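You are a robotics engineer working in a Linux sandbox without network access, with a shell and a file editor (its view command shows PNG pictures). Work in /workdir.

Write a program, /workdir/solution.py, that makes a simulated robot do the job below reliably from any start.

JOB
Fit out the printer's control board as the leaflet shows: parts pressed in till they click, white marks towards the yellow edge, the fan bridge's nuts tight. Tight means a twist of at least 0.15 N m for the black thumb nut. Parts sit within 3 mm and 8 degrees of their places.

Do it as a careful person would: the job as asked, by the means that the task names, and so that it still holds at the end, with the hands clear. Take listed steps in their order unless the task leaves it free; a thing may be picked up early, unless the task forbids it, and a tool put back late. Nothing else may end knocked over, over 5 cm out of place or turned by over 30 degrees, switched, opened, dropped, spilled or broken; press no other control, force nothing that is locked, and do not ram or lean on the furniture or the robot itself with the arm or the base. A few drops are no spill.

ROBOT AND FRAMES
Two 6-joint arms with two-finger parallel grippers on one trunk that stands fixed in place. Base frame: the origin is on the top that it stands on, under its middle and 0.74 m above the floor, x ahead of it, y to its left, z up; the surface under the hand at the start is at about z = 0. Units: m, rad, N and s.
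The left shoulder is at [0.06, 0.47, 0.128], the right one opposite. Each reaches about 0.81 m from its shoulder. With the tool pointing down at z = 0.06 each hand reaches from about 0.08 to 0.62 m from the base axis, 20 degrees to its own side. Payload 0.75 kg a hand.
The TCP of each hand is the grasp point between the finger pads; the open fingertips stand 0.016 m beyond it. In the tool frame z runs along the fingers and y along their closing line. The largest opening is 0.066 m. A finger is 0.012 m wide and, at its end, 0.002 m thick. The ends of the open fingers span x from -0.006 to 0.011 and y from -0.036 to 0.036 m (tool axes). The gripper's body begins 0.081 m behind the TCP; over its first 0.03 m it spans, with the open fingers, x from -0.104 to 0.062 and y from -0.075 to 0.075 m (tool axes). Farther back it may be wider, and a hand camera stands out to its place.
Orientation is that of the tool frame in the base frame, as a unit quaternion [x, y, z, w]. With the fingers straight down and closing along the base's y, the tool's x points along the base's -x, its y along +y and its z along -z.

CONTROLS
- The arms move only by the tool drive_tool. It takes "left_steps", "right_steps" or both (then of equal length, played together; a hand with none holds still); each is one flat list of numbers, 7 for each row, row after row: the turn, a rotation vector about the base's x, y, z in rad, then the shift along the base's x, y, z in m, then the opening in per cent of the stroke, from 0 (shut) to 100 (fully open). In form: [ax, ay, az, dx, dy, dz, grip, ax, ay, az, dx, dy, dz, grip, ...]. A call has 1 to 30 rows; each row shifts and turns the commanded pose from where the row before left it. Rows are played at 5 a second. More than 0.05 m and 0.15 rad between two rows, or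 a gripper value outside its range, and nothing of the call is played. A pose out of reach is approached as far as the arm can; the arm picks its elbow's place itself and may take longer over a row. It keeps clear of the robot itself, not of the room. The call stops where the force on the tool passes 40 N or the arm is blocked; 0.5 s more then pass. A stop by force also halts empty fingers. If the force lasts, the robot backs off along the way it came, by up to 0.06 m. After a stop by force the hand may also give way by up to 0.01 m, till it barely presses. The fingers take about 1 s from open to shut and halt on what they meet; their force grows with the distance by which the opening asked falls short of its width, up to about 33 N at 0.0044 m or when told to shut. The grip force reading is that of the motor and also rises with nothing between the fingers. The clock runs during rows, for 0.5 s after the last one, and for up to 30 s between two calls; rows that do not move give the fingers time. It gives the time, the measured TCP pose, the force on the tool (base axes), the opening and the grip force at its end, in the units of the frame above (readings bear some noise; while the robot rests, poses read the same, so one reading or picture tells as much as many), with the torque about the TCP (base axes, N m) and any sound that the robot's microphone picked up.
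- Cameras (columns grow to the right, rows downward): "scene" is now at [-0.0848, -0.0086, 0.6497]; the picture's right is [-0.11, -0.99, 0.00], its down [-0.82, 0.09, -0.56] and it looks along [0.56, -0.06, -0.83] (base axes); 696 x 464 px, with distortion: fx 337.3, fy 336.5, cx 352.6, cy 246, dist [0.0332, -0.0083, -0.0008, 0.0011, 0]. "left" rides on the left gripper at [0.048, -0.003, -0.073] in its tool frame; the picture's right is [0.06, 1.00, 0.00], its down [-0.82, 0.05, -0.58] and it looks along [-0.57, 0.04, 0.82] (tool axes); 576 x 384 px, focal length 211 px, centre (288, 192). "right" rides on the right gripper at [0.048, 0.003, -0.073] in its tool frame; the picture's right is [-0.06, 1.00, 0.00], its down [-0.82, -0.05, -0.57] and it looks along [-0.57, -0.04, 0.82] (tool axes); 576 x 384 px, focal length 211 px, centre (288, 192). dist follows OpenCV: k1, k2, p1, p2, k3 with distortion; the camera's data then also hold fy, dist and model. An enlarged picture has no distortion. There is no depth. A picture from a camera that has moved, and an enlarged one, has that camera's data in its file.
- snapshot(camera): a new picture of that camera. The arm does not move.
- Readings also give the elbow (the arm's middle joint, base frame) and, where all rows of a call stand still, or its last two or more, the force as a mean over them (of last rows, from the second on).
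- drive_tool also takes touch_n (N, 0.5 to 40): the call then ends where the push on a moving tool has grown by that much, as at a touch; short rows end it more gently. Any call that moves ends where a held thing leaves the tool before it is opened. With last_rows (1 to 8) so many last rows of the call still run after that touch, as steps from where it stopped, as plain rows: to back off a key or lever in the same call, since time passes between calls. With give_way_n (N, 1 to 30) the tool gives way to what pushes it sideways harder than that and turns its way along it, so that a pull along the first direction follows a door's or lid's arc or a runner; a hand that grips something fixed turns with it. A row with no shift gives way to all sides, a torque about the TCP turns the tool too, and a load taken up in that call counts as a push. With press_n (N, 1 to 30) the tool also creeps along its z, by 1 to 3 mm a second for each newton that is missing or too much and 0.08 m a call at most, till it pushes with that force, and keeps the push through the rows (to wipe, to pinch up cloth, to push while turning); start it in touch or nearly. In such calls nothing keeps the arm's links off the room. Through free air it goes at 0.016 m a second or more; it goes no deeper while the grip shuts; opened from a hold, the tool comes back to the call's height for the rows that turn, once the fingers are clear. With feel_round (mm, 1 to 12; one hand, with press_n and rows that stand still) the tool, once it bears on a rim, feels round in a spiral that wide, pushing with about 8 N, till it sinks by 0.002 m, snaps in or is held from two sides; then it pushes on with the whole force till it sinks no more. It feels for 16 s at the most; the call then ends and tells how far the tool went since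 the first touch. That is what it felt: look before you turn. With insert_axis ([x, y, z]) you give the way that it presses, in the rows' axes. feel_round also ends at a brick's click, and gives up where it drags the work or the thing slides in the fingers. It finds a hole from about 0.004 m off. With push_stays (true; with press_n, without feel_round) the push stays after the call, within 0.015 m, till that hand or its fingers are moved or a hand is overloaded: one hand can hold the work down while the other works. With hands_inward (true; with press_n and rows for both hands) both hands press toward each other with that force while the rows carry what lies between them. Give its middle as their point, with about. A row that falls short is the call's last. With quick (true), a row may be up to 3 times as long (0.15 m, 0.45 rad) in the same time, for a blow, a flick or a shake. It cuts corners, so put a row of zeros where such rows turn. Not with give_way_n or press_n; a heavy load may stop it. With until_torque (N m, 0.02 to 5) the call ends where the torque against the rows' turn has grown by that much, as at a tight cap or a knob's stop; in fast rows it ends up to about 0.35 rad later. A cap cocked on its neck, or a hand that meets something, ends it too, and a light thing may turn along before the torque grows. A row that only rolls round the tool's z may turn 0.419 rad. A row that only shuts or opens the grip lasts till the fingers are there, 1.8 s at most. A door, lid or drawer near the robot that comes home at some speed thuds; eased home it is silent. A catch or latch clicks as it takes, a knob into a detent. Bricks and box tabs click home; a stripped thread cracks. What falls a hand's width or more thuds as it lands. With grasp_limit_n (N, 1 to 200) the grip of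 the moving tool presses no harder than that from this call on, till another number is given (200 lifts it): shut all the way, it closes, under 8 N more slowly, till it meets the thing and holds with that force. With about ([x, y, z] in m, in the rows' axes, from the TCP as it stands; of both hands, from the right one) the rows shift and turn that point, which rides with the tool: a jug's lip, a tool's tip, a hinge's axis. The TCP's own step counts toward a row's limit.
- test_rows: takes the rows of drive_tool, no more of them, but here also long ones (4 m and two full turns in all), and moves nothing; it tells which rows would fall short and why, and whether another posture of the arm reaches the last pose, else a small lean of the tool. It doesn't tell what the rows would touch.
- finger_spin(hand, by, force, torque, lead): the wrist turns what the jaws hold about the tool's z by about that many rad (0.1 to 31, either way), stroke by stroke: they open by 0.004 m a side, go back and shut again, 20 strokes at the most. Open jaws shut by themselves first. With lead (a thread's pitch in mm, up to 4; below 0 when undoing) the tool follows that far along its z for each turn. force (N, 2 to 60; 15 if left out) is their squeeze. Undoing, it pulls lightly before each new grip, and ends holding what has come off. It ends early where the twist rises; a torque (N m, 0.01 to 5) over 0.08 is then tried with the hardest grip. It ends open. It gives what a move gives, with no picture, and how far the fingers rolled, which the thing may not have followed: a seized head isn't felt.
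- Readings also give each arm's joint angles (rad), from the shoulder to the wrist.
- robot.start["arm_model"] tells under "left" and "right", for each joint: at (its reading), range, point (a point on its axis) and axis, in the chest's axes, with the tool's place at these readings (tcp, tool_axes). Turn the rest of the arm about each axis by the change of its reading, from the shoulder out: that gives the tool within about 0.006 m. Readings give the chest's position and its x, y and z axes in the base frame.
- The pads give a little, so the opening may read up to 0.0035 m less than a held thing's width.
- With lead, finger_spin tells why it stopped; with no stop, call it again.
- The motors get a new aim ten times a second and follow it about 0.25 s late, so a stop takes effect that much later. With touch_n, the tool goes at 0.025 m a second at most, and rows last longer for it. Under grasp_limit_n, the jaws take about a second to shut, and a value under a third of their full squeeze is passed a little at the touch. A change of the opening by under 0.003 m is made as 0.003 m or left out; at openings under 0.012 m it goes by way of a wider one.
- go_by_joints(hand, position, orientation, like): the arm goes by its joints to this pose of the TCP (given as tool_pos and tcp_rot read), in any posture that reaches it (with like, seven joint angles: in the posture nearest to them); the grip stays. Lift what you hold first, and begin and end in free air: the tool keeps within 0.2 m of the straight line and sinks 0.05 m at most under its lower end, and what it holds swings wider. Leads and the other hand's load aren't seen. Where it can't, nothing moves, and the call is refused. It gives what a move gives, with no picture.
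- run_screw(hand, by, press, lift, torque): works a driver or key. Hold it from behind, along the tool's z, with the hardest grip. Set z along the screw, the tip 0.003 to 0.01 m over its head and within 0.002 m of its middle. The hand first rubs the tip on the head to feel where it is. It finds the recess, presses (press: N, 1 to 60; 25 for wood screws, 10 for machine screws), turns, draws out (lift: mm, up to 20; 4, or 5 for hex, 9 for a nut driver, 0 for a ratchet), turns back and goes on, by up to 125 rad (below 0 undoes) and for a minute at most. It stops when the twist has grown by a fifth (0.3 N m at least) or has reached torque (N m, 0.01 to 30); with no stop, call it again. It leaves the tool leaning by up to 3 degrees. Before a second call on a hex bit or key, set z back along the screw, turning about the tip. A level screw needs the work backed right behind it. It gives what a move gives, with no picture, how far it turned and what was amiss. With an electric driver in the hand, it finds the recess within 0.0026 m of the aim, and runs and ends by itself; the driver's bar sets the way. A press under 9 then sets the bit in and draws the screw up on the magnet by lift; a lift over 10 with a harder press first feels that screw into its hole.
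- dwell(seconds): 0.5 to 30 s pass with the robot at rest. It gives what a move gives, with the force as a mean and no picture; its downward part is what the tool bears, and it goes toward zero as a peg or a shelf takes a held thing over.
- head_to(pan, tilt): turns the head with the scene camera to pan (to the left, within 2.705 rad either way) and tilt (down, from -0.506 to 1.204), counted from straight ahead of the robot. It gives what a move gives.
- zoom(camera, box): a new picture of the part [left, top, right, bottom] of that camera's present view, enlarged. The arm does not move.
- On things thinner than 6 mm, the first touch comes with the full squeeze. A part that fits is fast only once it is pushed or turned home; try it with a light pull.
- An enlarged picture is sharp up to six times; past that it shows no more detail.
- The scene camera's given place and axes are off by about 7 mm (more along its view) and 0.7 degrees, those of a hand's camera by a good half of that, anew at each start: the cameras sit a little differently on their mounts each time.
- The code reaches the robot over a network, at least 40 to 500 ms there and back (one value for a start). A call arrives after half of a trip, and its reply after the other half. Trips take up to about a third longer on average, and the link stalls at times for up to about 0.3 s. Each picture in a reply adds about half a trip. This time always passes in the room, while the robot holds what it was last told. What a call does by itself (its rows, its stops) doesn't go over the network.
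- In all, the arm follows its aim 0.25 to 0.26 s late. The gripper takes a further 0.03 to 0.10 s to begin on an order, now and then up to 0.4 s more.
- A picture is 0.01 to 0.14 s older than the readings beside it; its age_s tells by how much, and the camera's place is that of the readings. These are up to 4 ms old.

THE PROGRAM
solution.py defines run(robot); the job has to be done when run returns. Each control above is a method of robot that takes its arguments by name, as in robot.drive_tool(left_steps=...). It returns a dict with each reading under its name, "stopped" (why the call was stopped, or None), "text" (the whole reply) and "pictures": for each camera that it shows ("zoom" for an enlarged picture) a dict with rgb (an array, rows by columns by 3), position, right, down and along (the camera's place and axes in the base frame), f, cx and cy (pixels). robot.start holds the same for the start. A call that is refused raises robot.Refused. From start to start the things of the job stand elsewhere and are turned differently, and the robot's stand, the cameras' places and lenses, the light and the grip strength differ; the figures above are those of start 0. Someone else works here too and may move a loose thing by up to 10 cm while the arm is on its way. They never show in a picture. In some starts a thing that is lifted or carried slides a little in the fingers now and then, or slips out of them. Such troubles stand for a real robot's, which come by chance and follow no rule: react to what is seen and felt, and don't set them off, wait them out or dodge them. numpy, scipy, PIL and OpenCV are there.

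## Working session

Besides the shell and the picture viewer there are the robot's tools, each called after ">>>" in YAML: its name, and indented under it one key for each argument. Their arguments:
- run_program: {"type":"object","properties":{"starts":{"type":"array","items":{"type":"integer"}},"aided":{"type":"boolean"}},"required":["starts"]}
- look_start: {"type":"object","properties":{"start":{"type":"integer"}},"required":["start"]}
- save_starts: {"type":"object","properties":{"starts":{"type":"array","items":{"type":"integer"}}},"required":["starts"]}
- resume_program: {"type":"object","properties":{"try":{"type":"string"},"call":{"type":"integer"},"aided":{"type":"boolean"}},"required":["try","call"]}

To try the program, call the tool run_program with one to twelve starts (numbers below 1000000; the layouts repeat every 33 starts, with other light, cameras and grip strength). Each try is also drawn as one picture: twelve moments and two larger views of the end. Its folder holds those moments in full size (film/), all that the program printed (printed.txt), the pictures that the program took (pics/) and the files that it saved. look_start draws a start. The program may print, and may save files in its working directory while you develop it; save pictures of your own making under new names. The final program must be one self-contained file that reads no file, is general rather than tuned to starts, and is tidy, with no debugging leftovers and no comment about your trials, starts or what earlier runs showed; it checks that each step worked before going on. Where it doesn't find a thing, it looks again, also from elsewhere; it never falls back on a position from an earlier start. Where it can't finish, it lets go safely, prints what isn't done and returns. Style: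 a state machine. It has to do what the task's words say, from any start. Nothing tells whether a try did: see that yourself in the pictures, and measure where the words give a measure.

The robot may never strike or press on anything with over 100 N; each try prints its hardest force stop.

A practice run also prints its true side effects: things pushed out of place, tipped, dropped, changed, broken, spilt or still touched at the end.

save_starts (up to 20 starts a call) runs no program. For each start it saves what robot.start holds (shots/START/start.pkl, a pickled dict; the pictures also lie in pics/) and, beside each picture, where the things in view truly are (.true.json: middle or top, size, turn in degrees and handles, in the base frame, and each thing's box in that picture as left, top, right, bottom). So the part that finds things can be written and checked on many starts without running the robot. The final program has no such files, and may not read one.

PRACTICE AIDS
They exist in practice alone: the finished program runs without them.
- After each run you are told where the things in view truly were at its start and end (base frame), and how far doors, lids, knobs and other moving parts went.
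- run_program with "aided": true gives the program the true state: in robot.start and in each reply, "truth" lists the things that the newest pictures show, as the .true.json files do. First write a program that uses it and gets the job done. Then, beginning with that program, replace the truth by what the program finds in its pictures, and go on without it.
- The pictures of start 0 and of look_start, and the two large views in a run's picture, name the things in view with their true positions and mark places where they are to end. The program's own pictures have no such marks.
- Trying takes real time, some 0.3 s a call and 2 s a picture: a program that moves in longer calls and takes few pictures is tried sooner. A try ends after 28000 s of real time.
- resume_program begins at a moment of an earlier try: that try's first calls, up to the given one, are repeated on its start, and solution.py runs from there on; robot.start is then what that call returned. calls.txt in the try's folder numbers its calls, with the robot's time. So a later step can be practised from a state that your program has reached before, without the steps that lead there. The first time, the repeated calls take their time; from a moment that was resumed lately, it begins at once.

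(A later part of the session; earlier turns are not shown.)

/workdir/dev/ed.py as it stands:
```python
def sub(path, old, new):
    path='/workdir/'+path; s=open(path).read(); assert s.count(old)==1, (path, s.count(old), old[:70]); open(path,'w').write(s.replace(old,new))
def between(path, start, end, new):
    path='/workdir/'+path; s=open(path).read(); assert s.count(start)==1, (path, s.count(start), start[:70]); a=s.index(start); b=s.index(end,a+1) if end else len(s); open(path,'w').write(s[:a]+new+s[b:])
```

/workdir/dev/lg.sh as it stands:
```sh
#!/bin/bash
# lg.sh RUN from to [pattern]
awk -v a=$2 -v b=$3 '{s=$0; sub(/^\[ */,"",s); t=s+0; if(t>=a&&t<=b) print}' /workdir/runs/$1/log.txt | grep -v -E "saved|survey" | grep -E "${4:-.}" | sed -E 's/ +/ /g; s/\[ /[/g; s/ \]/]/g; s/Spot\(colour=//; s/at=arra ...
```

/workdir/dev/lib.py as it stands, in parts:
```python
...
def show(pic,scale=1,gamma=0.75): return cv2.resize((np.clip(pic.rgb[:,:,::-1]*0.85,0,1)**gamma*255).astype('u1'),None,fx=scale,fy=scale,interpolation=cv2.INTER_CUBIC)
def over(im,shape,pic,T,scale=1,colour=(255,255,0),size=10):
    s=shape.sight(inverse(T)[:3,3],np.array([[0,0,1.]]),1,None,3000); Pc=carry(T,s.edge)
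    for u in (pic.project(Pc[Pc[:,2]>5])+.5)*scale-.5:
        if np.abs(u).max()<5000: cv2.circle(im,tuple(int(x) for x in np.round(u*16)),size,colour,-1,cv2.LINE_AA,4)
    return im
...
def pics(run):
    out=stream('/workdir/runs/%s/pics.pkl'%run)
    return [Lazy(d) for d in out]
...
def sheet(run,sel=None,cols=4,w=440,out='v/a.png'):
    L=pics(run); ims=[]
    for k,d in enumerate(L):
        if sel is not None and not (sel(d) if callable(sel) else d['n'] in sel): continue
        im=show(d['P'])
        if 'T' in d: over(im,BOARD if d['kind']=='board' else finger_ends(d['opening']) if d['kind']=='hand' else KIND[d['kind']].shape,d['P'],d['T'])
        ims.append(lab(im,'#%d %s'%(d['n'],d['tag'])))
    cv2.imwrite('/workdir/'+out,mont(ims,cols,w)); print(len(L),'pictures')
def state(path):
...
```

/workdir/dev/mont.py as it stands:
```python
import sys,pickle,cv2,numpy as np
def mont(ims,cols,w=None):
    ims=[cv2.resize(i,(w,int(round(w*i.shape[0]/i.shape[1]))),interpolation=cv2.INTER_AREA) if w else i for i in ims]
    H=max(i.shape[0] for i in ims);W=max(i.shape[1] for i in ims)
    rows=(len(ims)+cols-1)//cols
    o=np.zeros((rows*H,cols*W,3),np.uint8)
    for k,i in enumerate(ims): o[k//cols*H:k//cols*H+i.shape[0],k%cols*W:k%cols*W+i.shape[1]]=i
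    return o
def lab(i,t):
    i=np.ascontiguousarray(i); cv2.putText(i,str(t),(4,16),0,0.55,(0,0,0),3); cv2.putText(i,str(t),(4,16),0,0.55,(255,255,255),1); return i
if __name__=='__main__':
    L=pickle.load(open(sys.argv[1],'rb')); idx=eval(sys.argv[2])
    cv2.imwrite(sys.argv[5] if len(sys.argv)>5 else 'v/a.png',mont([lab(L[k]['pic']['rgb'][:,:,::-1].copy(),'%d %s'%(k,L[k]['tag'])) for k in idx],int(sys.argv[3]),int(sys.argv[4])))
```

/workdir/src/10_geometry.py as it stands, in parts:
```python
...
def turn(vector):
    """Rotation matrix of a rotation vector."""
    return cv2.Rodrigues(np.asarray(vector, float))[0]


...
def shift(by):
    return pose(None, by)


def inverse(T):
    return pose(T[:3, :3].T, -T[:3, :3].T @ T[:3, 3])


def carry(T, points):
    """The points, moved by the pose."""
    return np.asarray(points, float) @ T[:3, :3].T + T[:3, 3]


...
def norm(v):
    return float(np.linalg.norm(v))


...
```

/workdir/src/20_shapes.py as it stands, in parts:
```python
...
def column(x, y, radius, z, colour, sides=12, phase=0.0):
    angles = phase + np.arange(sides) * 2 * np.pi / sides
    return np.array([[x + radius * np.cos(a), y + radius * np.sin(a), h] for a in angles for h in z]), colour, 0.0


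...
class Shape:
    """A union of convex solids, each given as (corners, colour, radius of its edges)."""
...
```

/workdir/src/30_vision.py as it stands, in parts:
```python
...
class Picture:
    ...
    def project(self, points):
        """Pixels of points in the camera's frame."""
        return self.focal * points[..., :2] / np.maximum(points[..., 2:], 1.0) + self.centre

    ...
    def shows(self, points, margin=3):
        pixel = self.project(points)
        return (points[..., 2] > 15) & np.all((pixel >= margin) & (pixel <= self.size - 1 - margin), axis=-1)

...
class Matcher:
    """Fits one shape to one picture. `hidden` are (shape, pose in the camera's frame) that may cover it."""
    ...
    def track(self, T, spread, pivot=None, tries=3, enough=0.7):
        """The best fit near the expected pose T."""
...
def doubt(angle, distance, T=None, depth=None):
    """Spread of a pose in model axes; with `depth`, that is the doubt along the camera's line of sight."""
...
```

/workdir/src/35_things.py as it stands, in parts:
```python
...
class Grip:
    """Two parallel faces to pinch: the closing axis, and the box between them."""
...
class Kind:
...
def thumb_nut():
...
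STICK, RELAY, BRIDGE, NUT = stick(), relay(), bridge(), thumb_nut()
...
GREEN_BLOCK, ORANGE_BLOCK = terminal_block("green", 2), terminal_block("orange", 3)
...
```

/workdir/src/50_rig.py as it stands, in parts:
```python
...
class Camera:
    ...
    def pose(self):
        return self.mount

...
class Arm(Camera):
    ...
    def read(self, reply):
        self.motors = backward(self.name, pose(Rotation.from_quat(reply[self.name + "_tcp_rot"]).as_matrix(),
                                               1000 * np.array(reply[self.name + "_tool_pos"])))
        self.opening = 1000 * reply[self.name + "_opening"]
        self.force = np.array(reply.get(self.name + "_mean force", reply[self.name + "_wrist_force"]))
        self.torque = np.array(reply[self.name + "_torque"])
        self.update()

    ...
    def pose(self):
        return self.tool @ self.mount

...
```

```bash
cd /workdir; cat src/30_vision.py
```

```text
# ---------------------------------------------------------------------------------------------
# Matching models to pictures
# ---------------------------------------------------------------------------------------------

def ramp(value, middle, width):
    return np.clip((value - middle) / width + 0.5, 0, 1)


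def colour_maps(rgb, sheen=0.0):
    """For each colour, how much every pixel looks like it, if it may be paler by a share; a lit white is about 1."""
    hue, saturation, value = cv2.split(cv2.cvtColor(np.ascontiguousarray(rgb, "f") + 0.02, cv2.COLOR_RGB2HSV))
    maps = [np.exp(-0.5 * (((hue - h + 180) % 360 - 180) / spread) ** 4 / 4) * ramp(saturation / (1 - sheen), least, 0.2)
            * ramp(value, 0.08, 0.06) for h, spread, least in HUES.values()]
    plain = 1 - ramp(saturation, 0.33, 0.2)
    dark = 1 - ramp(value, 0.52, 0.3)
    return np.array(maps + [dark * np.maximum(plain, 1 - ramp(value, 0.15, 0.1)),
                            plain * ramp(value, 0.3, 0.3), 0.5 + 0.2 * plain], "f")


class Picture:
    """A pinhole picture, balanced to white, with the pose of its camera in the base frame."""

    def __init__(self, rgb, focal, centre, camera):
        self.rgb, self.focal, self.centre, self.camera = rgb, float(focal), np.array(centre, float), camera
        self.size = np.array(rgb.shape[1::-1])
        self._tone = None

    @classmethod
    def of(cls, shot, white):
        u, _, vt = np.linalg.svd(np.c_[shot["right"], shot["down"], shot["along"]])
        rgb = shot["rgb"]
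        if "dist" in shot:
            lens = np.array([[shot["f"], 0, shot["cx"]], [0, shot["fy"], shot["cy"]], [0, 0, 1.0]])
            pinhole = lens.copy()
            pinhole[1, 1] = shot["f"]
            rgb = cv2.undistort(rgb, lens, np.array(shot["dist"], float), None, pinhole)
        return cls(rgb.astype("f") / np.asarray(white, "f"), shot["f"], (shot["cx"] - 0.5, shot["cy"] - 0.5),
                   pose(u @ vt, 1000 * np.array(shot["position"])))

    @property
    def tone(self):
        """The picture with its shadows lifted, for finding edges."""
        if self._tone is None:
            self._tone = cv2.GaussianBlur(np.sqrt(self.rgb + 0.02) * 230, (0, 0), 0.8)
        return self._tone

    def project(self, points):
        """Pixels of points in the camera's frame."""
        return self.focal * points[..., :2] / np.maximum(points[..., 2:], 1.0) + self.centre

    def ray(self, pixel):
        pixel = np.asarray(pixel, float)
        return unit(np.concatenate([(pixel - self.centre) / self.focal, np.ones(pixel.shape[:-1] + (1,))], -1))

    def shows(self, points, margin=3):
        pixel = self.project(points)
        return (points[..., 2] > 15) & np.all((pixel >= margin) & (pixel <= self.size - 1 - margin), axis=-1)

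    def scaled(self, factor):
        size = np.maximum(8, np.round(self.size * factor)).astype(int)
        factor = size[0] / self.size[0]
        rgb = cv2.resize(self.rgb, None, fx=factor, fy=factor, interpolation=cv2.INTER_AREA)
        return Picture(rgb, self.focal * factor, (self.centre + 0.5) * factor - 0.5, self.camera)

    def window(self, target, half_width, scale):
        """A square picture that looks straight at a point of the camera's frame, `scale` pixels to the mm."""
        focal, half = scale * norm(target), int(half_width * scale)
        source = self.scaled(1.5 * focal / self.focal) if focal < 0.6 * self.focal else self
        R = align(Z, target)
        lens = [np.array([[f, 0, c[0]], [0, f, c[1]], [0, 0, 1.0]])
                for f, c in ((source.focal, source.centre), (focal, (half, half)))]
        rgb = cv2.warpPerspective(source.rgb, lens[0] @ R @ np.linalg.inv(lens[1]), (2 * half + 1,) * 2,
                                  flags=cv2.INTER_LINEAR | cv2.WARP_INVERSE_MAP, borderMode=cv2.BORDER_REPLICATE)
        return Picture(rgb, focal, (half, half), self.camera @ pose(R)), pose(R)


class Cues:
    """Maps that score a model's face points by their colour and its edge points by their direction."""
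    BINS = 12

    def __init__(self, picture, surroundings=True):
        self.picture = picture
        likeness = colour_maps(picture.rgb)
        telling = 1.0
        if surroundings:
            cell = np.clip(np.sqrt(picture.rgb) * 17, 0, 19).astype(int) @ np.array([400, 20, 1])
            rim = np.ones(cell.shape, bool)
            rim[len(rim) // 7:-(len(rim) // 7), len(rim) // 7:-(len(rim) // 7)] = False
            telling = 1 / (1 + 150 * np.bincount(cell[rim], minlength=8000)[cell] / rim.sum())
        colour = likeness * telling - 0.7 * (1 - likeness)
        if surroundings:
            colour += 1.2 * telling * (colour_maps(picture.rgb, 0.65) - likeness)
        colour[COLOURS.index("metal")] = likeness[COLOURS.index("metal")] - 0.6
        tone = np.sqrt(picture.rgb + 0.02) * 230
        gx, gy = cv2.Sobel(tone, -1, 1, 0) / 8, cv2.Sobel(tone, -1, 0, 1) / 8
        xx, xy, yy = (np.einsum("ijk,ijk->ij", a, b) for a, b in ((gx, gx), (gx, gy), (gy, gy)))
        total = xx + yy + 1e-6
        strength = total / (total + 40)
        edges = []
        for a in np.arange(self.BINS) * np.pi / self.BINS:
            s, c = np.float32(np.sin(a)), np.float32(np.cos(a))
            share = (xx * s * s - 2 * xy * s * c + yy * c * c) / total
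            share *= share
            edges.append(strength * share * share - 0.22)
        self.sharp = np.concatenate([colour, edges]).astype("f")
        self._blurred = {}

    def maps(self, blur):
        if blur not in self._blurred:
            maps = np.array([cv2.GaussianBlur(m, (0, 0), blur) for m in self.sharp])
            maps[len(COLOURS):] = (maps[len(COLOURS):] + 0.22) * np.sqrt(max(1.0, blur)) - 0.22
            maps[:, [0, -1]], maps[:, :, [0, -1]] = 0, 0
            self._blurred[blur] = maps
        return self._blurred[blur]

    def layers(self, colours, directions):
        """Map index of face points with these colours, then of edge points with these directions."""
        bins = np.round(directions * self.BINS / np.pi).astype(int) % self.BINS + len(COLOURS)
        return np.concatenate([np.broadcast_to(colours, bins.shape[:-1] + colours.shape[-1:]), bins], -1)

    def lookup(self, blur, layers, u, v):
        maps = self.maps(blur)
        _, rows, columns = maps.shape
        u, v = np.clip(u + 0.5, 0, columns - 1).astype(np.int32), np.clip(v + 0.5, 0, rows - 1).astype(np.int32)
        return maps.ravel().take((layers * (rows * columns)).astype(np.int32) + v * columns + u)

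    def scorer(self, T, sight):
        """A function that scores small moves (turns about a pivot, shifts) of the model at pose T."""
        picture = self.picture
        edge = carry(T, sight.edge)
        along = picture.project(edge + sight.tangent @ T[:3, :3].T) - picture.project(edge)
        layers = self.layers(sight.colour, np.arctan2(along[:, 1], along[:, 0]))
        points = np.vstack([carry(T, sight.face), edge])
        weight = np.r_[np.full(len(sight.face), sight.face_area), EDGE_WORTH * sight.edge_weight].astype("f")

        def score(steps, pivot, blur):
            R = Rotation.from_rotvec(steps[:, :3]).as_matrix().astype("f")
            moved = R @ (points - pivot).T.astype("f") + (pivot + steps[:, 3:]).astype("f")[:, :, None]
            scale = np.float32(picture.focal) / np.maximum(moved[:, 2], 1)
            u, v = (moved[:, k] * scale + np.float32(picture.centre[k]) for k in (0, 1))
            size = np.float32(pivot[2]) / (pivot[2] + steps[:, 5])
            return self.lookup(blur, layers, u, v) @ weight / weight.sum() * size ** 1.5

        return score


EDGE_WORTH = 4.0  # mm2 of matching face that one mm of matching edge is worth
EDGE_BIAS = 0.12  # mm by which blur and glare may shift an outline


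@dataclass
class Fit:
    """A model's pose in a camera's frame, with the evidence for it."""
    pose: np.ndarray
    edges: float = 0.0      # share of its visible edges that the picture has
    colour: float = 0.0     # share of its visible faces that have their colour
    score: float = 0.0      # evidence in all, to rank poses of one model in one picture
    seen: float = 0.0       # mm of visible edge
    information: np.ndarray = field(default_factory=lambda: np.zeros((6, 6)))
    pull: np.ndarray = field(default_factory=lambda: np.zeros(6))  # of the picture on the pose, against the prior

    @property
    def good(self):
        return self.seen > 20 and (self.edges > 0.55 or self.edges > 0.4 and self.edges + self.colour > 0.9)

    @property
    def fair(self):
        """Good enough for a thing that was expected here; a dark one shows few edges against dark fingers."""
        return self.good or self.seen > 20 and self.edges > 0.28 and self.colour > 0.85

    @property
    def covariance(self):
        """Of the turn about the fit's pivot and of the shift, in the model's axes."""
        return np.linalg.inv(self.information + np.diag([4.0] * 3 + [1e-3] * 3))

    def weighed(self, expected, covariance, pivot, scale_error=0.008):
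        """Weighs it against an expected pose. Returns the likeliest pose, its covariance, and the log of the odds."""
        noise = doubt(0.3 * DEG, 0.1, self.pose, scale_error * norm(self.pose[:3, 3]))
        damping = np.linalg.inv(np.eye(6) + self.information @ noise @ noise.T)
        information, hold = damping @ self.information, np.linalg.inv(covariance)
        back = gap(np.eye(4), inverse(self.pose) @ expected, pivot)
        pull, after = damping @ self.pull + hold @ back, np.linalg.inv(information + hold)
        odds = (pull @ after @ pull - back @ hold @ back - np.linalg.slogdet(np.eye(6) + covariance @ information)[1]) / 2
        return self.pose @ nudge(after @ pull, pivot), after, odds


class Matcher:
    """Fits one shape to one picture. `hidden` are (shape, pose in the camera's frame) that may cover it."""

    def __init__(self, picture, shape, near, hidden=(), margin=10.0):
        self.picture, self.shape, self.hidden = picture, shape, hidden
        self.large = shape.radius > 60
        if self.large:
            self.coarse, self.to_coarse = picture.scaled(min(1.0, 260 / picture.size[0])), np.eye(4)
        else:
            self.coarse, from_coarse = picture.window(near, shape.radius + margin, 2.0)
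            self.to_coarse = inverse(from_coarse)
        self.cues = Cues(self.coarse, surroundings=not self.large)

    def nearness(self, T):
        """How much larger the shape looks at this pose than at the distance that scores are reckoned for."""
        return 1.0 if self.large else self.coarse.focal / 2 / norm(carry(T, self.shape.middle))

    def sight(self, T, faces, edges):
        eye = inverse(T)[:3, 3]

        def wanted(points):
            points = carry(T, points)
            keep = self.picture.shows(points)
            for shape, place in self.hidden:
                k = np.flatnonzero(keep & shape_may_cover(shape, place, points))
                if len(k):
                    keep[k] = shape.cast(inverse(place)[:3, 3], points[k] @ place[:3, :3])[0] > 0.995
            return keep

        if self.large:
            distance = norm(carry(T, self.shape.middle))
            low, high = [(self.picture.size * s - self.picture.centre) / self.picture.focal * distance for s in (0, 1)]
            corners = carry(T, self.shape.hull)
            if corners[:, 2].min() > 15:
                spread = corners[:, :2] / corners[:, 2:] * distance
                low, high = np.maximum(low, spread.min(0)), np.minimum(high, spread.max(0))
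            rays, area = ray_grid(low, np.maximum(high, low + 1), distance, 2 * faces, T[:3, :3].T)
        else:
            rays, area = self.shape.rays_from(eye, faces)
        return self.shape.sight(eye, rays, area, wanted, edges)

    def search(self, T, pivot, spread, rounds=(2.0, 2.0, 1.2, 1.2, 0.7), count=150):
        """Seeks the best pose near T. `spread` is the doubt in turn about the pivot and in shift."""
        sight = self.sight(T, 260, 320)
        if len(sight.edge) < 8:
            return T
        start = self.to_coarse @ T
        score, centre = self.cues.scorer(start, sight), carry(start, pivot)
        root = twice(start) @ spread
        pixel = norm(centre) / self.coarse.focal
        reach = np.sqrt((root[3:5] ** 2).sum(1)).max()
        mean, scatter = np.zeros(6), np.eye(6)
        if reach > 2 * pixel:
            line = np.linspace(-2.5, 2.5, int(np.clip(5 * reach / (2 * pixel), 5, 31)) | 1)
            across = np.linalg.svd(root[3:5])[2][:2]
            tries = np.array(list(itertools.product(line, line))) @ across
            mean = tries[np.argmax(score(tries @ root.T, centre, rounds[0]) - 0.004 * (tries ** 2).sum(1))]
            scatter -= across.T @ across * (1 - min(1.0, 2.5 * pixel / reach))
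        for blur in rounds:
            tries = mean + RANDOM.normal(size=(count, 6)) @ scatter.T
            tries[0] = mean
            order = np.argsort(0.002 * (tries ** 2).sum(1) - score(tries @ root.T, centre, blur))
            best, weight = tries[order[:count // 10]], np.linspace(2, 0.2, count // 10)
            drift = best - mean
            mean = weight @ best / weight.sum()
            scatter = np.linalg.cholesky(0.75 * (drift.T * weight) @ drift / weight.sum() + 0.2 * scatter @ scatter.T
                                         + 1e-6 * np.eye(6))
        return inverse(self.to_coarse) @ nudge(root @ mean, centre) @ start

    def edge_offsets(self, T, sight, reach):
        """Seeks each edge point's edge across its direction: the normals, offsets in pixels and contrasts."""
        picture, points = self.picture, carry(T, sight.edge)
        pixel = picture.project(points)
        along = unit(picture.project(points + 0.1 * sight.tangent @ T[:3, :3].T) - pixel)
        normal = np.c_[-along[:, 1], along[:, 0]]
        step = max(0.6, reach / 9)
        offsets = np.arange(-int(reach / step) - 2, int(reach / step) + 3) * step
        line = (pixel[:, None] + offsets[None, :, None] * normal[:, None]).astype("f")
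        stride = max(1.3, 0.25 * picture.focal / points[:, 2].mean())
        profiles = [cv2.remap(picture.tone, line + (s * stride * along[:, None]).astype("f"), None, cv2.INTER_LINEAR,
                              borderMode=cv2.BORDER_REPLICATE) for s in (-1, 0, 1)]
        mean = sum(profiles) / 3
        rise, aslant = (mean[:, 2:] - mean[:, :-2]) / (2 * step), (profiles[2] - profiles[0])[:, 1:-1] / (2 * stride)
        contrast = np.sqrt(np.einsum("ijk,ijk->ij", rise, rise))
        clean = contrast - 1.5 * np.sqrt(np.einsum("ijk,ijk->ij", aslant, aslant))
        offsets = offsets[1:-1]
        peak = (contrast[:, 1:-1] >= contrast[:, :-2]) & (contrast[:, 1:-1] >= contrast[:, 2:])
        merit = peak * np.sqrt(np.clip(clean[:, 1:-1], 0, 25)) * np.exp(-(offsets[1:-1] / reach) ** 2)
        row, k = np.arange(len(pixel)), merit.argmax(1) + 1
        a, b, c = contrast[row, k - 1], contrast[row, k], contrast[row, k + 1]
        offset = offsets[k] + step * np.clip(0.5 * (a - c) / (a - 2 * b + c - 1e-6), -0.5, 0.5)
        return normal, offset, np.where(merit.max(1) > 0, clean[row, k], 0) * picture.shows(points)

    def jacobian(self, T, points, normal, pivot):
        """Pixels that edge points move along their normals per turn about the pivot and shift, in model axes."""
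        seen = carry(T, points)
        depth = seen[:, 2:]
        pull = self.picture.focal * np.c_[normal / depth, -(normal * seen[:, :2]).sum(1)[:, None] / depth ** 2]
        pull = pull @ T[:3, :3]
        return np.c_[np.cross(points - pivot, pull), pull]

    def refine(self, T, pivot, spread, prior=None, reaches=(1.2, 0.7, 0.4), most=700):
        """Draws the model's edges onto the picture's. `reaches` are in mm; the pose `prior` holds it lightly."""
        prior = T if prior is None else prior
        hold = np.diag([0.0] * 6 + [EDGE_BIAS ** -2])
        hold[:6, :6] = np.linalg.inv(spread @ spread.T)
        scale = self.picture.focal / norm(carry(T, pivot))
        sight = None
        for n, reach in enumerate(reaches):
            if n % 2 == 0:
                sight = self.sight(T, 300 if n >= len(reaches) - 2 else 1, most)
            if len(sight.edge) < 8:
                return Fit(T)
            reach = max(reach * scale, 1.5 + reach * 1.5)
            for _ in range(2):
                normal, offset, contrast = self.edge_offsets(T, sight, reach)
                J = self.jacobian(T, sight.edge, normal, pivot)
                J = np.c_[J, (J[:, 3:] * sight.outward).sum(1)]
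                found = np.clip((contrast - 0.7) / 2.5, 0, 1)
                trust = found * sight.edge_weight / (3 * max(1.0, 0.12 * scale) ** 2)
                back, step = np.r_[gap(np.eye(4), inverse(T) @ prior, pivot), 0], np.zeros(7)
                for width in (0.6, 0.35, 0.22, 0.22):
                    weight = trust / (1 + ((offset - J @ step) / (width * reach)) ** 2) ** 2
                    information = (J.T * weight) @ J
                    step = np.linalg.solve(information + hold, (J.T * weight) @ offset + hold @ back)
                T = T @ nudge(step[:6], pivot)
        information = information[:6, :6] - np.outer(information[6, :6], information[6, :6]) / (information + hold)[6, 6]
        match = found * np.exp(-0.5 * ((offset - J @ step) / max(0.7, 0.14 * scale)) ** 2)
        pixel = self.coarse.project(carry(self.to_coarse @ T, sight.face))
        colour = self.cues.lookup(0.7, sight.colour, pixel[:, 0], pixel[:, 1])
        length, size = sight.edge_weight.sum(), self.nearness(T)
        return Fit(T, float(match @ sight.edge_weight / length), float(np.mean(colour > -0.2)) if len(colour) else 0.0,
                   float(colour.sum() * sight.face_area * size ** 2 + EDGE_WORTH * (match - 0.35) @ sight.edge_weight * size),
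                   float(length), information, (hold @ (step - back))[:6])

    def track(self, T, spread, pivot=None, tries=3, enough=0.7):
        """The best fit near the expected pose T."""
        pivot = self.shape.middle if pivot is None else pivot
        fits = [self.refine(T, pivot, spread)]
        for _ in range(tries):
            if len(fits) > 1 and max(fits, key=lambda fit: fit.score).edges > enough:
                break
            fits.append(self.refine(self.search(T, pivot, spread), pivot, spread, T))
        return max(fits, key=lambda fit: fit.score)

    def templates(self, distance):
        """The shape as seen from all round: per view its orientation, flat points, colours, directions, weights."""
        key = 170.0 if distance < 350 else 750.0
        if key not in self.shape.templates:
            views = []
            for k in np.arange(110) + 0.5:
                height, bearing = 1 - k / 55, k * 2.399963
                flat = np.sqrt(1 - height ** 2)
                R = facing([flat * np.cos(bearing), flat * np.sin(bearing), height]).T
                eye = self.shape.middle - key * R[2]
                sight = self.shape.sight(eye, *self.shape.rays_from(eye, 70), most=150)
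                local = (np.vstack([sight.face, sight.edge]) - eye) @ R.T
                along = sight.tangent @ R.T
                weight = np.r_[np.full(len(sight.face), sight.face_area), EDGE_WORTH * sight.edge_weight]
                views.append((R, (key * (local[:, 0] + 1j * local[:, 1]) / local[:, 2]).astype("F"), sight.colour,
                              np.arctan2(along[:, 1], along[:, 0]), weight.astype("f")))
            self.shape.templates[key] = views
        return self.shape.templates[key]

    def recognise(self, symmetry, slack=2.0, keep=10):
        """Fits the shape, in any orientation, to what lies in the middle of the window. The best come first."""
        distance = self.coarse.focal / 2.0
        rolls = np.arange(24) * np.pi / 12
        line = np.arange(-slack, slack + 0.1, 2.0)
        shifts = (line[:, None] + 1j * line).ravel().astype("F")
        guesses = []
        for R, flat, colours, directions, weight in self.templates(distance):
            body = colours == np.bincount(colours).argmax()
            offset = flat[:len(colours)][body].mean()
            spots = 2.0 * (np.exp(1j * rolls).astype("F")[:, None, None] * (flat - offset) + shifts[:, None])
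            layers = self.cues.layers(colours, directions + rolls[:, None])[:, None]
            half = np.float32(self.coarse.centre[0])
            scores = self.cues.lookup(2.0, layers, spots.real + half, spots.imag + half) @ weight
            for k in np.argsort(-scores.max(1))[:3]:
                at = shifts[scores[k].argmax()] - np.exp(1j * rolls[k]) * offset
                guesses.append((scores[k].max(), turn(rolls[k] * Z) @ R, [at.real, at.imag, distance]))
        chosen = []
        for _, R, at in sorted(guesses, key=lambda guess: -guess[0]):
            T = inverse(self.to_coarse) @ pose(R, at) @ shift(-self.shape.middle)
            if all(angle_between(T @ S, other) > 28 * DEG for other in chosen for S in symmetry):
                chosen.append(T)
                if len(chosen) == keep:
                    break
        return chosen


def patch_near(picture, colour, near, reach):
    """The middle of the largest patch of a colour near a point of the camera's frame, and its area."""
    window, from_window = picture.window(near, reach, 2.0)
    mask = cv2.GaussianBlur(Cues(window).sharp[COLOURS.index(colour)], (0, 0), 1.5) > 0.1
    count, _, stats, middles = cv2.connectedComponentsWithStats(mask.astype("u1"))
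    if count < 2:
        return near, 0.0
    k = 1 + np.argmax(stats[1:, 4] * np.exp(-((middles[1:] - window.centre) ** 2).sum(1) / 2 / 24 ** 2))
    return from_window[:3, :3] @ window.ray(middles[k]) * norm(near), stats[k, 4] / 4


def locate(picture, kind, near, hidden):
    """The best fit of a kind of part, in any orientation, at a patch of its colour."""
    shape, fits = kind.shape, []
    matcher = Matcher(picture, shape, near, hidden)
    for T in matcher.recognise(kind.symmetry):
        spread = doubt(0.16, 1.5, T, 0.04 * norm(near))
        T = matcher.search(T, shape.middle, spread, (2.0, 1.2, 1.2, 0.7), 100)
        fits.append(matcher.refine(T, shape.middle, spread, most=400))
    fits = sorted(fits, key=lambda fit: -fit.score)[:2]
    guesses = [fit.pose @ S for fit in fits for S in (np.eye(4), kind.flip) if S is not None]
    fits += [matcher.track(T, doubt(0.07, 1.0, T, 0.03 * norm(near)), tries=1) for T in guesses]
    return max(fits, key=lambda fit: fit.score)


def shape_may_cover(shape, place, points):
    """Whether the rays to these points of the camera's frame pass the shape's bounding sphere."""
    middle = carry(place, shape.middle)
    rays = unit(points)
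    return np.linalg.norm(middle - (rays @ middle)[:, None] * rays, axis=1) < shape.radius


def doubt(angle, distance, T=None, depth=None):
    """Spread of a pose in model axes; with `depth`, that is the doubt along the camera's line of sight."""
    spread = np.diag([angle] * 3 + [distance] * 3).astype(float)
    if depth is not None:
        ray = unit(inverse(T)[:3, 3])
        spread[3:, 3:] += (depth - distance) * np.outer(ray, ray)
    return spread
```

```bash
cd /workdir; python3 -c "
exec(open('/workdir/dev/lib.py').read())
sheet('036_start35',[1171,1175,1178,1147],4,400)"
```

```text
556 pictures
```

View /workdir/v/a.png

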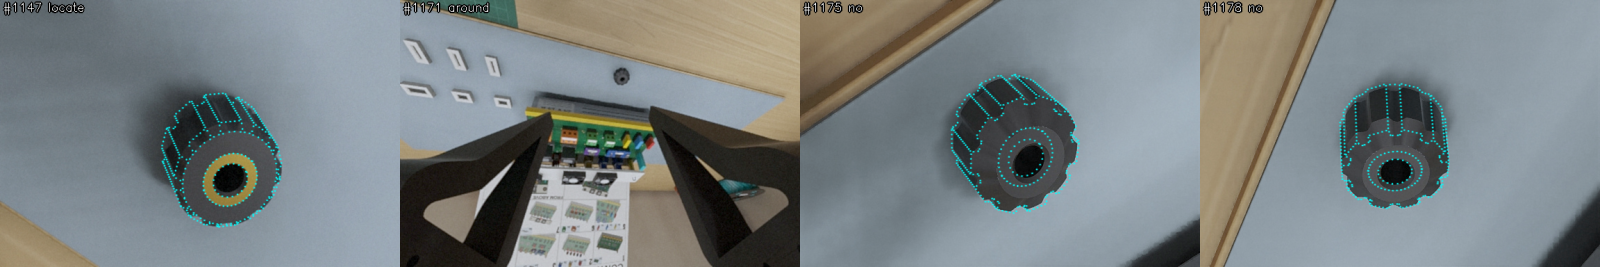

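```bash
cd /workdir; cat > /tmp/a.py <<'E'
exec(open('/workdir/dev/lib.py').read())
L=[d for d in pics('036_start35') if d['n'] in (1175,1178)]
ims=[]
for d in L:
    P=d['P']; c=P.project(carry(d['T'],NUT.shape.middle)).astype(int); im=show(P,gamma=0.5)
    ims.append(cv2.resize(im[max(0,c[1]-130):c[1]+130,c[0]-130:c[0]+130],(600,600),interpolation=cv2.INTER_CUBIC))
cv2.imwrite('/workdir/v/a.png',np.hstack(ims))
E
python3 /tmp/a.py
```

```text
(no output)
```

View /workdir/v/a.png

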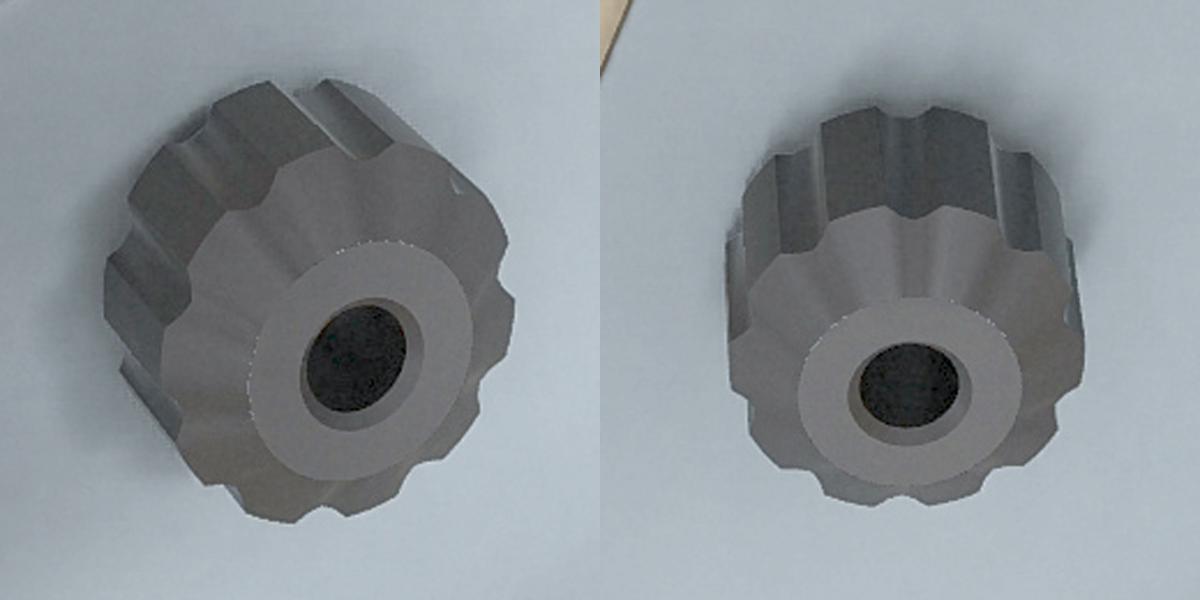

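```bash
cd /workdir; cat > /tmp/a.py <<'E'
exec(open('/workdir/dev/lib.py').read())
D=[d for d in pics('036_start35') if d.get('kind')=='thumb nut' and (d['n'] in (1175,1178) or d['tag']=='locate' and d['n']<1160)]
D+=[d for d in pics('036_start34') if d.get('kind')=='thumb nut' and d['tag']=='locate'][:3]
print([d['n'] for d in D])
def nut(a,r0,H,w=2.3,R=11.8,core=10.5):
    section=[(x,y,z) for y in (-w,w) for z,reach in ((a,R),(H-1.4,R),(H,10.2)) for x in (-reach,reach)]
    ribs=[(np.array(section)@turn(k*np.pi/5*Z).T,'black',0.0) for k in range(5)]
    ang=np.arange(20)*np.pi/10
    cone=(np.array([(r*np.cos(t),r*np.sin(t),z) for t in ang for r,z in ((r0,0),(core,a*(core-r0)/(R-r0)),(core,H))]),'black',0.0)
    return Shape(ribs+[cone,column(0,0,6,(H-1,H+.05),'gold',20),column(0,0,3.9,(-0.1,H+.1),'black',10)],1.0)
for a,r0,H in [(0.01,10,14)]+list(itertools.product((2,3,4),(6.5,7.2),(14,15,16))):
    S=nut(a,r0,H); out=[]
    for d in D:
        T=d['T']@shift((0,0,(14-H)/2)); m=Matcher(d['P'],S,carry(T,S.middle)); f=m.track(T,doubt(0.06,1,T,5),tries=2,enough=1); out.append((f.edges,f.score))
    out=np.array(out); print(a,r0,H,out[:,0],out[:,1].sum().round())
E
python3 /tmp/a.py; sed -n 1,60p src/20_shapes.py
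```

```text
[547, 550, 554, 1147, 1150, 1153, 1175, 1178, 1159, 1162, 1278]
0.01 10 14 [0.49 0.49 0.58 0.52 0.58 0.59 0.37 0.37 0.57 0.6  0.63] 6230.0
2 6.5 14 [0.51 0.52 0.58 0.52 0.61 0.62 0.53 0.43 0.58 0.63 0.62] 6227.0
2 6.5 15 [0.49 0.52 0.59 0.51 0.58 0.59 0.44 0.36 0.56 0.59 0.62] 6175.0
2 6.5 16 [0.51 0.49 0.57 0.53 0.6  0.59 0.38 0.37 0.54 0.59 0.63] 6251.0
2 7.2 14 [0.51 0.53 0.59 0.52 0.64 0.66 0.52 0.45 0.56 0.62 0.63] 6285.0
2 7.2 15 [0.48 0.51 0.6  0.51 0.58 0.61 0.46 0.35 0.55 0.62 0.63] 6188.0
2 7.2 16 [0.48 0.5  0.57 0.53 0.59 0.59 0.39 0.37 0.54 0.58 0.61] 6230.0
3 6.5 14 [0.53 0.56 0.6  0.53 0.63 0.63 0.42 0.36 0.57 0.6  0.65] 6141.0
3 6.5 15 [0.5  0.52 0.61 0.53 0.62 0.62 0.45 0.37 0.57 0.62 0.63] 6185.0
3 6.5 16 [0.49 0.52 0.58 0.49 0.57 0.6  0.43 0.35 0.58 0.61 0.64] 6170.0
3 7.2 14 [0.55 0.57 0.6  0.53 0.62 0.63 0.42 0.36 0.57 0.62 0.66] 6185.0
3 7.2 15 [0.51 0.53 0.59 0.53 0.62 0.63 0.49 0.37 0.56 0.62 0.63] 6181.0
3 7.2 16 [0.48 0.52 0.58 0.49 0.58 0.6  0.42 0.36 0.58 0.6  0.64] 6186.0
4 6.5 14 [0.53 0.52 0.57 0.55 0.59 0.58 0.31 0.32 0.56 0.62 0.61] 5784.0
4 6.5 15 [0.56 0.58 0.59 0.54 0.63 0.64 0.35 0.31 0.56 0.62 0.64] 6124.0
4 6.5 16 [0.53 0.54 0.6  0.55 0.63 0.64 0.41 0.36 0.57 0.63 0.64] 6245.0
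4 7.2 14 [0.54 0.55 0.58 0.55 0.59 0.58 0.37 0.31 0.56 0.62 0.62] 5854.0
4 7.2 15 [0.56 0.57 0.6  0.54 0.62 0.64 0.42 0.34 0.56 0.61 0.64] 6160.0
4 7.2 16 [0.5  0.52 0.61 0.55 0.61 0.64 0.38 0.35 0.57 0.63 0.63] 6187.0
# ---------------------------------------------------------------------------------------------
# Solid models
# ---------------------------------------------------------------------------------------------

# Hue in degrees, its spread, and the saturation from which the colour counts.
HUES = {"red": (0, 12, 0.36), "orange": (26, 8, 0.48), "gold": (47, 9, 0.48), "green": (134, 12, 0.33),
        "board": (146, 16, 0.33), "teal": (182, 11, 0.48), "blue": (216, 15, 0.42), "purple": (268, 20, 0.3)}
COLOURS = list(HUES) + ["black", "white", "metal"]


def block(x, y, z, colour, rounding=0.0):
    """A box; each of x, y, z is a (from, to) pair, or a width about zero."""
    spans = [(-s / 2, s / 2) if np.isscalar(s) else s for s in (x, y, z)]
    return np.array(list(itertools.product(*spans)), float), colour, rounding


def about(middle, width):
    return middle - width / 2, middle + width / 2


def column(x, y, radius, z, colour, sides=12, phase=0.0):
    angles = phase + np.arange(sides) * 2 * np.pi / sides
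    return np.array([[x + radius * np.cos(a), y + radius * np.sin(a), h] for a in angles for h in z]), colour, 0.0


@dataclass
class Sight:
    """What an eye sees of a shape: points on its edges and points on its faces."""
    edge: np.ndarray
    tangent: np.ndarray
    edge_weight: np.ndarray
    face: np.ndarray
    colour: np.ndarray
    face_area: float
    outward: np.ndarray  # where an edge point goes if the solid looks thicker than it is


class Shape:
    """A union of convex solids, each given as (corners, colour, radius of its edges)."""

    def __init__(self, solids, spacing=1.0):
        self.solids, self.spacing = solids, spacing
        planes, self.first, colours, samples, offset = [], [], [], [], 0
        for corners, colour, rounding in solids:
            faces = ConvexHull(corners).equations
            faces = faces[np.unique(np.round(faces, 5), axis=0, return_index=True)[1]]
            on = np.abs(corners @ faces[:, :3].T + faces[:, 3]) < 1e-4
            for a, b in itertools.combinations(range(len(faces)), 2):
                ends = np.flatnonzero(on[:, a] & on[:, b])
                if len(ends) == 2:
                    n = int(norm(corners[ends[0]] - corners[ends[1]]) / spacing + 0.45)
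                    samples += [(*(ends + offset), len(planes) + a, len(planes) + b, (k + 0.5) / n, rounding)
                                for k in range(n)]
            self.first.append(len(planes))
            planes += list(faces)
            colours += [COLOURS.index(colour)] * len(faces)
            offset += len(corners)
        samples = np.array(samples)
        self.planes, self.plane_colour = np.array(planes), np.array(colours)
        self.owner = np.repeat(np.arange(len(solids)), np.diff(self.first + [len(planes)]))
```

```bash
cd /workdir; cp -r src bak/src_036; cat > /tmp/e.py <<'E'
exec(open('/workdir/dev/ed.py').read())
between('src/35_things.py','def thumb_nut():','DRIVERS = ','''def thumb_nut():
    section = [(x, y, z) for y in (-2.3, 2.3) for z, reach in ((2.4, 11.8), (12.6, 11.8), (14, 10.2)) for x in (-reach, reach)]
    ribs = [(np.array(section) @ turn(k * np.pi / 5 * Z).T, "black", 0.0) for k in range(5)]
    core, body = ((np.vstack([column(0, 0, 7.2, (0,), "", 20)[0], column(0, 0, radius, (foot, 14), "", 20)[0]]), "black", 0.0)
                  for radius, foot in ((10.5, 1.7), (11.9, 2.4)))
    rings = [column(0, 0, 6, (13, 14.05), "gold", 20), column(0, 0, 3.9, (-0.1, 14.1), "black", 10)]
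    return Kind("thumb nut", "black", Shape(ribs + [core] + rings, 1.0), Shape([body], 3),
                [Grip(1, (-4, -11.9, 2.4), (4, 11.9, 12.6)), Grip(2, (-7, -7, 0), (7, 7, 14), 0.3)],
                [pose(turn(k * np.pi / 5 * Z)) for k in range(10)], flip=pose(turn(np.pi * X), 15 * Z))


''')
E
python3 /tmp/e.py; W=190 dev/lg.sh 036_start37 1085 1545 "STATE|examine|locate|look around|TROUBLE|grasp|meeting" | head -40
```

```text
[1085 #703] STATE begin_part green terminal block cpu 38
[1085 #703] STATE find green terminal block cpu 38
[1085 #703] examine 'green', ([98.25, -258.48, 10.]), area=422.0)
[1094 #707] locate green terminal block e 0.66 c 0.96 seen 152 score 485 [100.92 -258.42 7.84] tilt 92
[1099 #710] locate green terminal block e 0.77 c 1.00 seen 117 score 544 [100.08 -258.66 7.43] tilt 89
[1099 #710] STATE pick green terminal block cpu 39
[1099 #710] first grasp right z [-1. 0. -0.] y [0. 1. 0.] tip [-2.1 0. 1.05] w 15.0 c 0.09 lean 1 slant 0
[1111 #717] STATE inspect green terminal block cpu 39
[1111 #718] next grasp (1.7) z [0. 0. -1.] y [0. -1. 0.] tip [-0. 0. 10.7] w 15.0 c 0.49 | held z [-1. 0.01 0.05] y [0.01 1. 0.] tip [-2.4 -0.23 2.17] w 15.2 c 0.00
[1111 #718] STATE hand_over green terminal block cpu 39
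[1111 #718] meeting [192.57 -87.29 144.7] [1.63 0.03 2.13 -1.17 0.99 -1.65]
[1116 #719] TROUBLE stopped in row 23 (right hand): the held thing left the tool; the commanded pose is now the measured one
[1116 #719] STATE recover green terminal block cpu 39
[1118 #721] STATE inspect green terminal block cpu 39
[1118 #721] TROUBLE the green terminal block has slipped out
[1118 #721] STATE recover green terminal block cpu 39
[1120 #723] STATE find green terminal block cpu 39
[1124 #725] look around [203.89 -84.58 10.]
[1124 #725] examine 'green', ([279.92, -135.98, 71.]), area=325.0)
[1128 #728] locate green terminal block e 0.50 c 0.61 seen 66 score 34 [292.96 -130.54 63.64] tilt 147
[1132 #731] locate green terminal block e 0.58 c 0.85 seen 45 score 113 [293.5 -133.74 68.52] tilt 145
[1137 #734] locate green terminal block e 0.53 c 0.92 seen 32 score 58 [294.28 -128.25 57.24] tilt 3
[1137 #734] examine 'green', ([312.27, -142.08, 71.]), area=313.0)
[1139 #737] locate green terminal block e 0.56 c 0.85 seen 23 score 30 [293.46 -132.78 61.37] tilt 97
[1143 #740] locate green terminal block e 0.82 c 0.29 seen 17 score 24 [293.26 -134.99 59.96] tilt 12
[1143 #740] examine 'green', ([292.08, 51.94, 71.]), area=388.0)
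[1154 #744] locate green terminal block e 0.57 c 0.86 seen 80 score 148 [289.84 64.38 85.23] tilt 158
[1159 #747] locate green terminal block e 0.35 c 0.94 seen 64 score 37 [283.52 28.56 76.69] tilt 112
[1159 #747] examine 'green', ([385.92, -130.52, 71.]), area=386.0)
[1169 #751] locate green terminal block e 0.50 c 0.59 seen 37 score 48 [387.91 -120.21 62.11] tilt 151
[1175 #754] locate green terminal block e 0.34 c 0.92 seen 67 score 91 [380.16 -132.11 67.77] tilt 82
[1175 #754] examine 'green', ([386.18, -64.37, 71.]), area=308.0)
[1178 #757] locate green terminal block e 0.47 c 0.98 seen 42 score 41 [383.69 -65.75 57.67] tilt 131
[1183 #760] locate green terminal block e 0.29 c 0.61 seen 49 score 7 [384.55 -58.98 65.34] tilt 103
[1183 #760] examine 'green', ([385.39, -0.45, 71.]), area=322.0)
[1185 #763] locate green terminal block e 0.48 c 0.74 seen 53 score 64 [367.68 -6.7 88.4] tilt 135
[1190 #766] locate green terminal block e 0.46 c 0.76 seen 41 score 14 [395.46 1.76 65.43] tilt 162
[1196 #769] locate green terminal block e 0.32 c 0.73 seen 73 score -4 [371.69 -33.1 69.18] tilt 129
[1196 #769] examine 'green', ([386.4 , -96.12, 71.]), area=280.0)
[1198 #772] locate green terminal block e 0.41 c 0.95 seen 23 score 15 [386.83 -90.05 67.49] tilt 28
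```

```bash
cd /workdir; W=150 dev/lg.sh 036_start37 1200 1545 "locate.* 2[67][0-9]\.[0-9]+ -1[23]|examine.*2[5-8][0-9]\.[0-9 ]+, -1[1-4]|STATE|look around"; cat > /tmp/a.py <<'E'
exec(open('/workdir/dev/lib.py').read())
L=pics('036_start37'); ims=[]
tgt=np.array([272,-127,14.])
for d in L:
    if 720<d['n']<900:
        P=d['P']; c=carry(inverse(P.camera),tgt)
        if P.shows(c) and (d['tag']=='around' or 'T' in d and norm(carry(P.camera@d['T'],(0,0,7))-tgt)<25):
            im=show(P)
            if 'T' in d: over(im,GREEN_BLOCK.shape,P,d['T'])
            cv2.circle(im,tuple(P.project(c).astype(int)),25,(0,0,255),1)
            ims.append(lab(im,'#%d %s'%(d['n'],d['tag'])))
cv2.imwrite('/workdir/v/a.png',mont(ims[:9],3,500)); print(len(ims))
E
python3 /tmp/a.py
```

```text
[1202 #775] examine 'green', ([270.84, -131.24, 10.]), area=153.0)
[1207 #778] locate green terminal block e 0.00 c 0.00 seen 0 score 0 [279.16 -136.6 18.15] tilt 35
[1219 #782] locate green terminal block e 0.61 c 0.90 seen 100 score 260 [271.88 -127.08 19.32] tilt 91
[1284 #817] STATE pick green terminal block cpu 50
[1296 #825] STATE inspect green terminal block cpu 50
[1296 #826] STATE hand_over green terminal block cpu 50
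[1317 #837] STATE inspect green terminal block cpu 50
[1317 #838] STATE insert green terminal block cpu 51
[1339 #852] STATE release green terminal block cpu 51
[1343 #855] STATE check green terminal block cpu 51
[1345 #857] STATE begin_part green terminal block cpu 51
[1345 #857] STATE find green terminal block cpu 51
[1358 #868] look around [461.85 41.53 8.52]
[1366 #871] look around [462.52 -138.47 9.27]
[1407 #891] look around [336.56 121.07 8.66]
[1426 #900] look around [337.82 -218.93 10.08]
[1478 #929] look around [337.43 -48.66 72.37]
[1526 #955] STATE pick green terminal block cpu 63
[1539 #965] STATE inspect green terminal block cpu 63
[1539 #966] STATE insert green terminal block cpu 63
[1540 #967] STATE recover green terminal block cpu 63
[1543 #970] STATE recover green terminal block cpu 63
4
```

View /workdir/v/a.png

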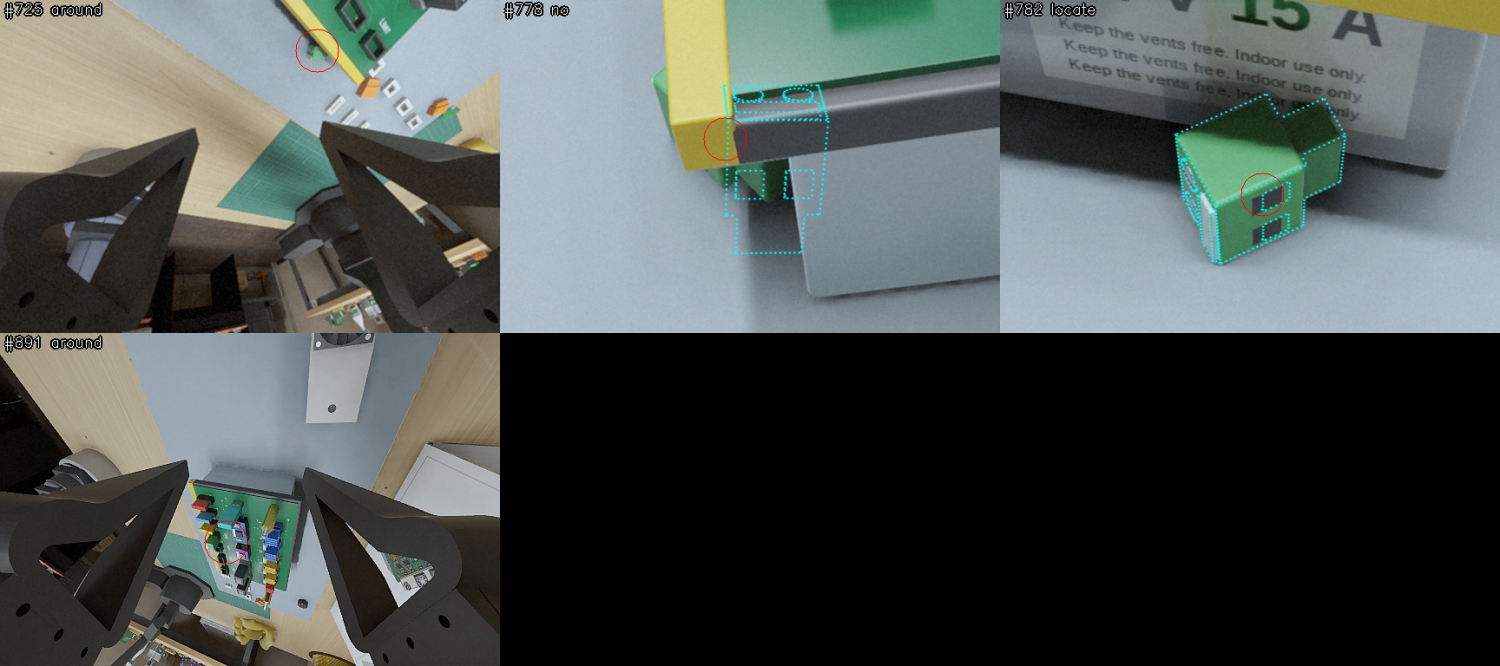

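```bash
cd /workdir; W=170 dev/lg.sh 036_start39 1380 1430 | head -24;  python3 -c "
exec(open('/workdir/dev/lib.py').read())
L=[d['n'] for d in pics('036_start39') if d.get('kind')=='yellow fuse' and d['tag']=='locate']
print(L); sheet('036_start39',lambda d:d['n'] in L[-4:] and d.get('kind')=='yellow fuse',4,400)
j=state('036_start39/state_12.pkl'); print(j.bench.board)"
```

```text
[1380 #906] reply drive_tool None stops so far: 1
[1381 #907] reply drive_tool None stops so far: 1
[1382 #908] reply drive_tool None stops so far: 1
[1382 #908] settled True [0.05 0.04 -0.02 -0.2 -0.29 0.82]
[1383 #909] reply drive_tool None stops so far: 1
[1383 #909] grip left 0.0 -> 4.0
[1384 #910] reply drive_tool None stops so far: 1
[1384 #910] grip right 27.9 -> 27.9
[1387 #911] reply drive_tool None stops so far: 1
[1387 #911] STATE inspect blue fuse cpu 49
[1387 #912] watch left blue fuse OK e 0.69 c 0.73 seen 53 sure 0 turned 0.7 side 1.3 depth 0.0 (raw +0.3 0.2deg) sd 0.9
[1387 #912] next grasp (0.1) None | held z [-0. -0. -1.] y [0.01 1. -0.] tip [1.47 -0.08 6.12] w 4.9 c 0.00
[1387 #912] STATE insert blue fuse cpu 49
[1392 #913] reply drive_tool None stops so far: 1
[1397 #914] reply drive_tool None stops so far: 1
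[1399 #915] reply drive_tool None stops so far: 1
[1399 #916] watch left blue fuse OK e 0.47 c 0.94 seen 41 sure 0 turned 0.3 side 0.1 depth -0.1 (raw +0.0 0.4deg) sd 0.9
[1399 #916] sight e 0.83 seen 592 board off [-0.21 0.06 -0.01] [0.25 -0.36 0.41] => turn [0.14 0.26 0.04] end [-1.19 0.95 7.04]
[1400 #917] reply drive_tool None stops so far: 1
[1401 #918] reply drive_tool None stops so far: 1
[1402 #919] reply drive_tool None stops so far: 1
[1402 #919] settled True [-0.13 0.15 -0.01 0.06 0.63 0.85]
[1403 #920] reply drive_tool None stops so far: 1
[1405 #921] reply drive_tool None stops so far: 1
[247, 252, 362, 365, 938, 945, 952, 959, 966, 973, 980, 987, 994, 1001, 1008, 1015, 1022]
295 pictures
[[  1.     0.01  -0.   339.42]
 [ -0.01   1.    -0.     0.2 ]
 [  0.     0.     1.    64.31]
 [  0.     0.     0.     1.  ]]
```

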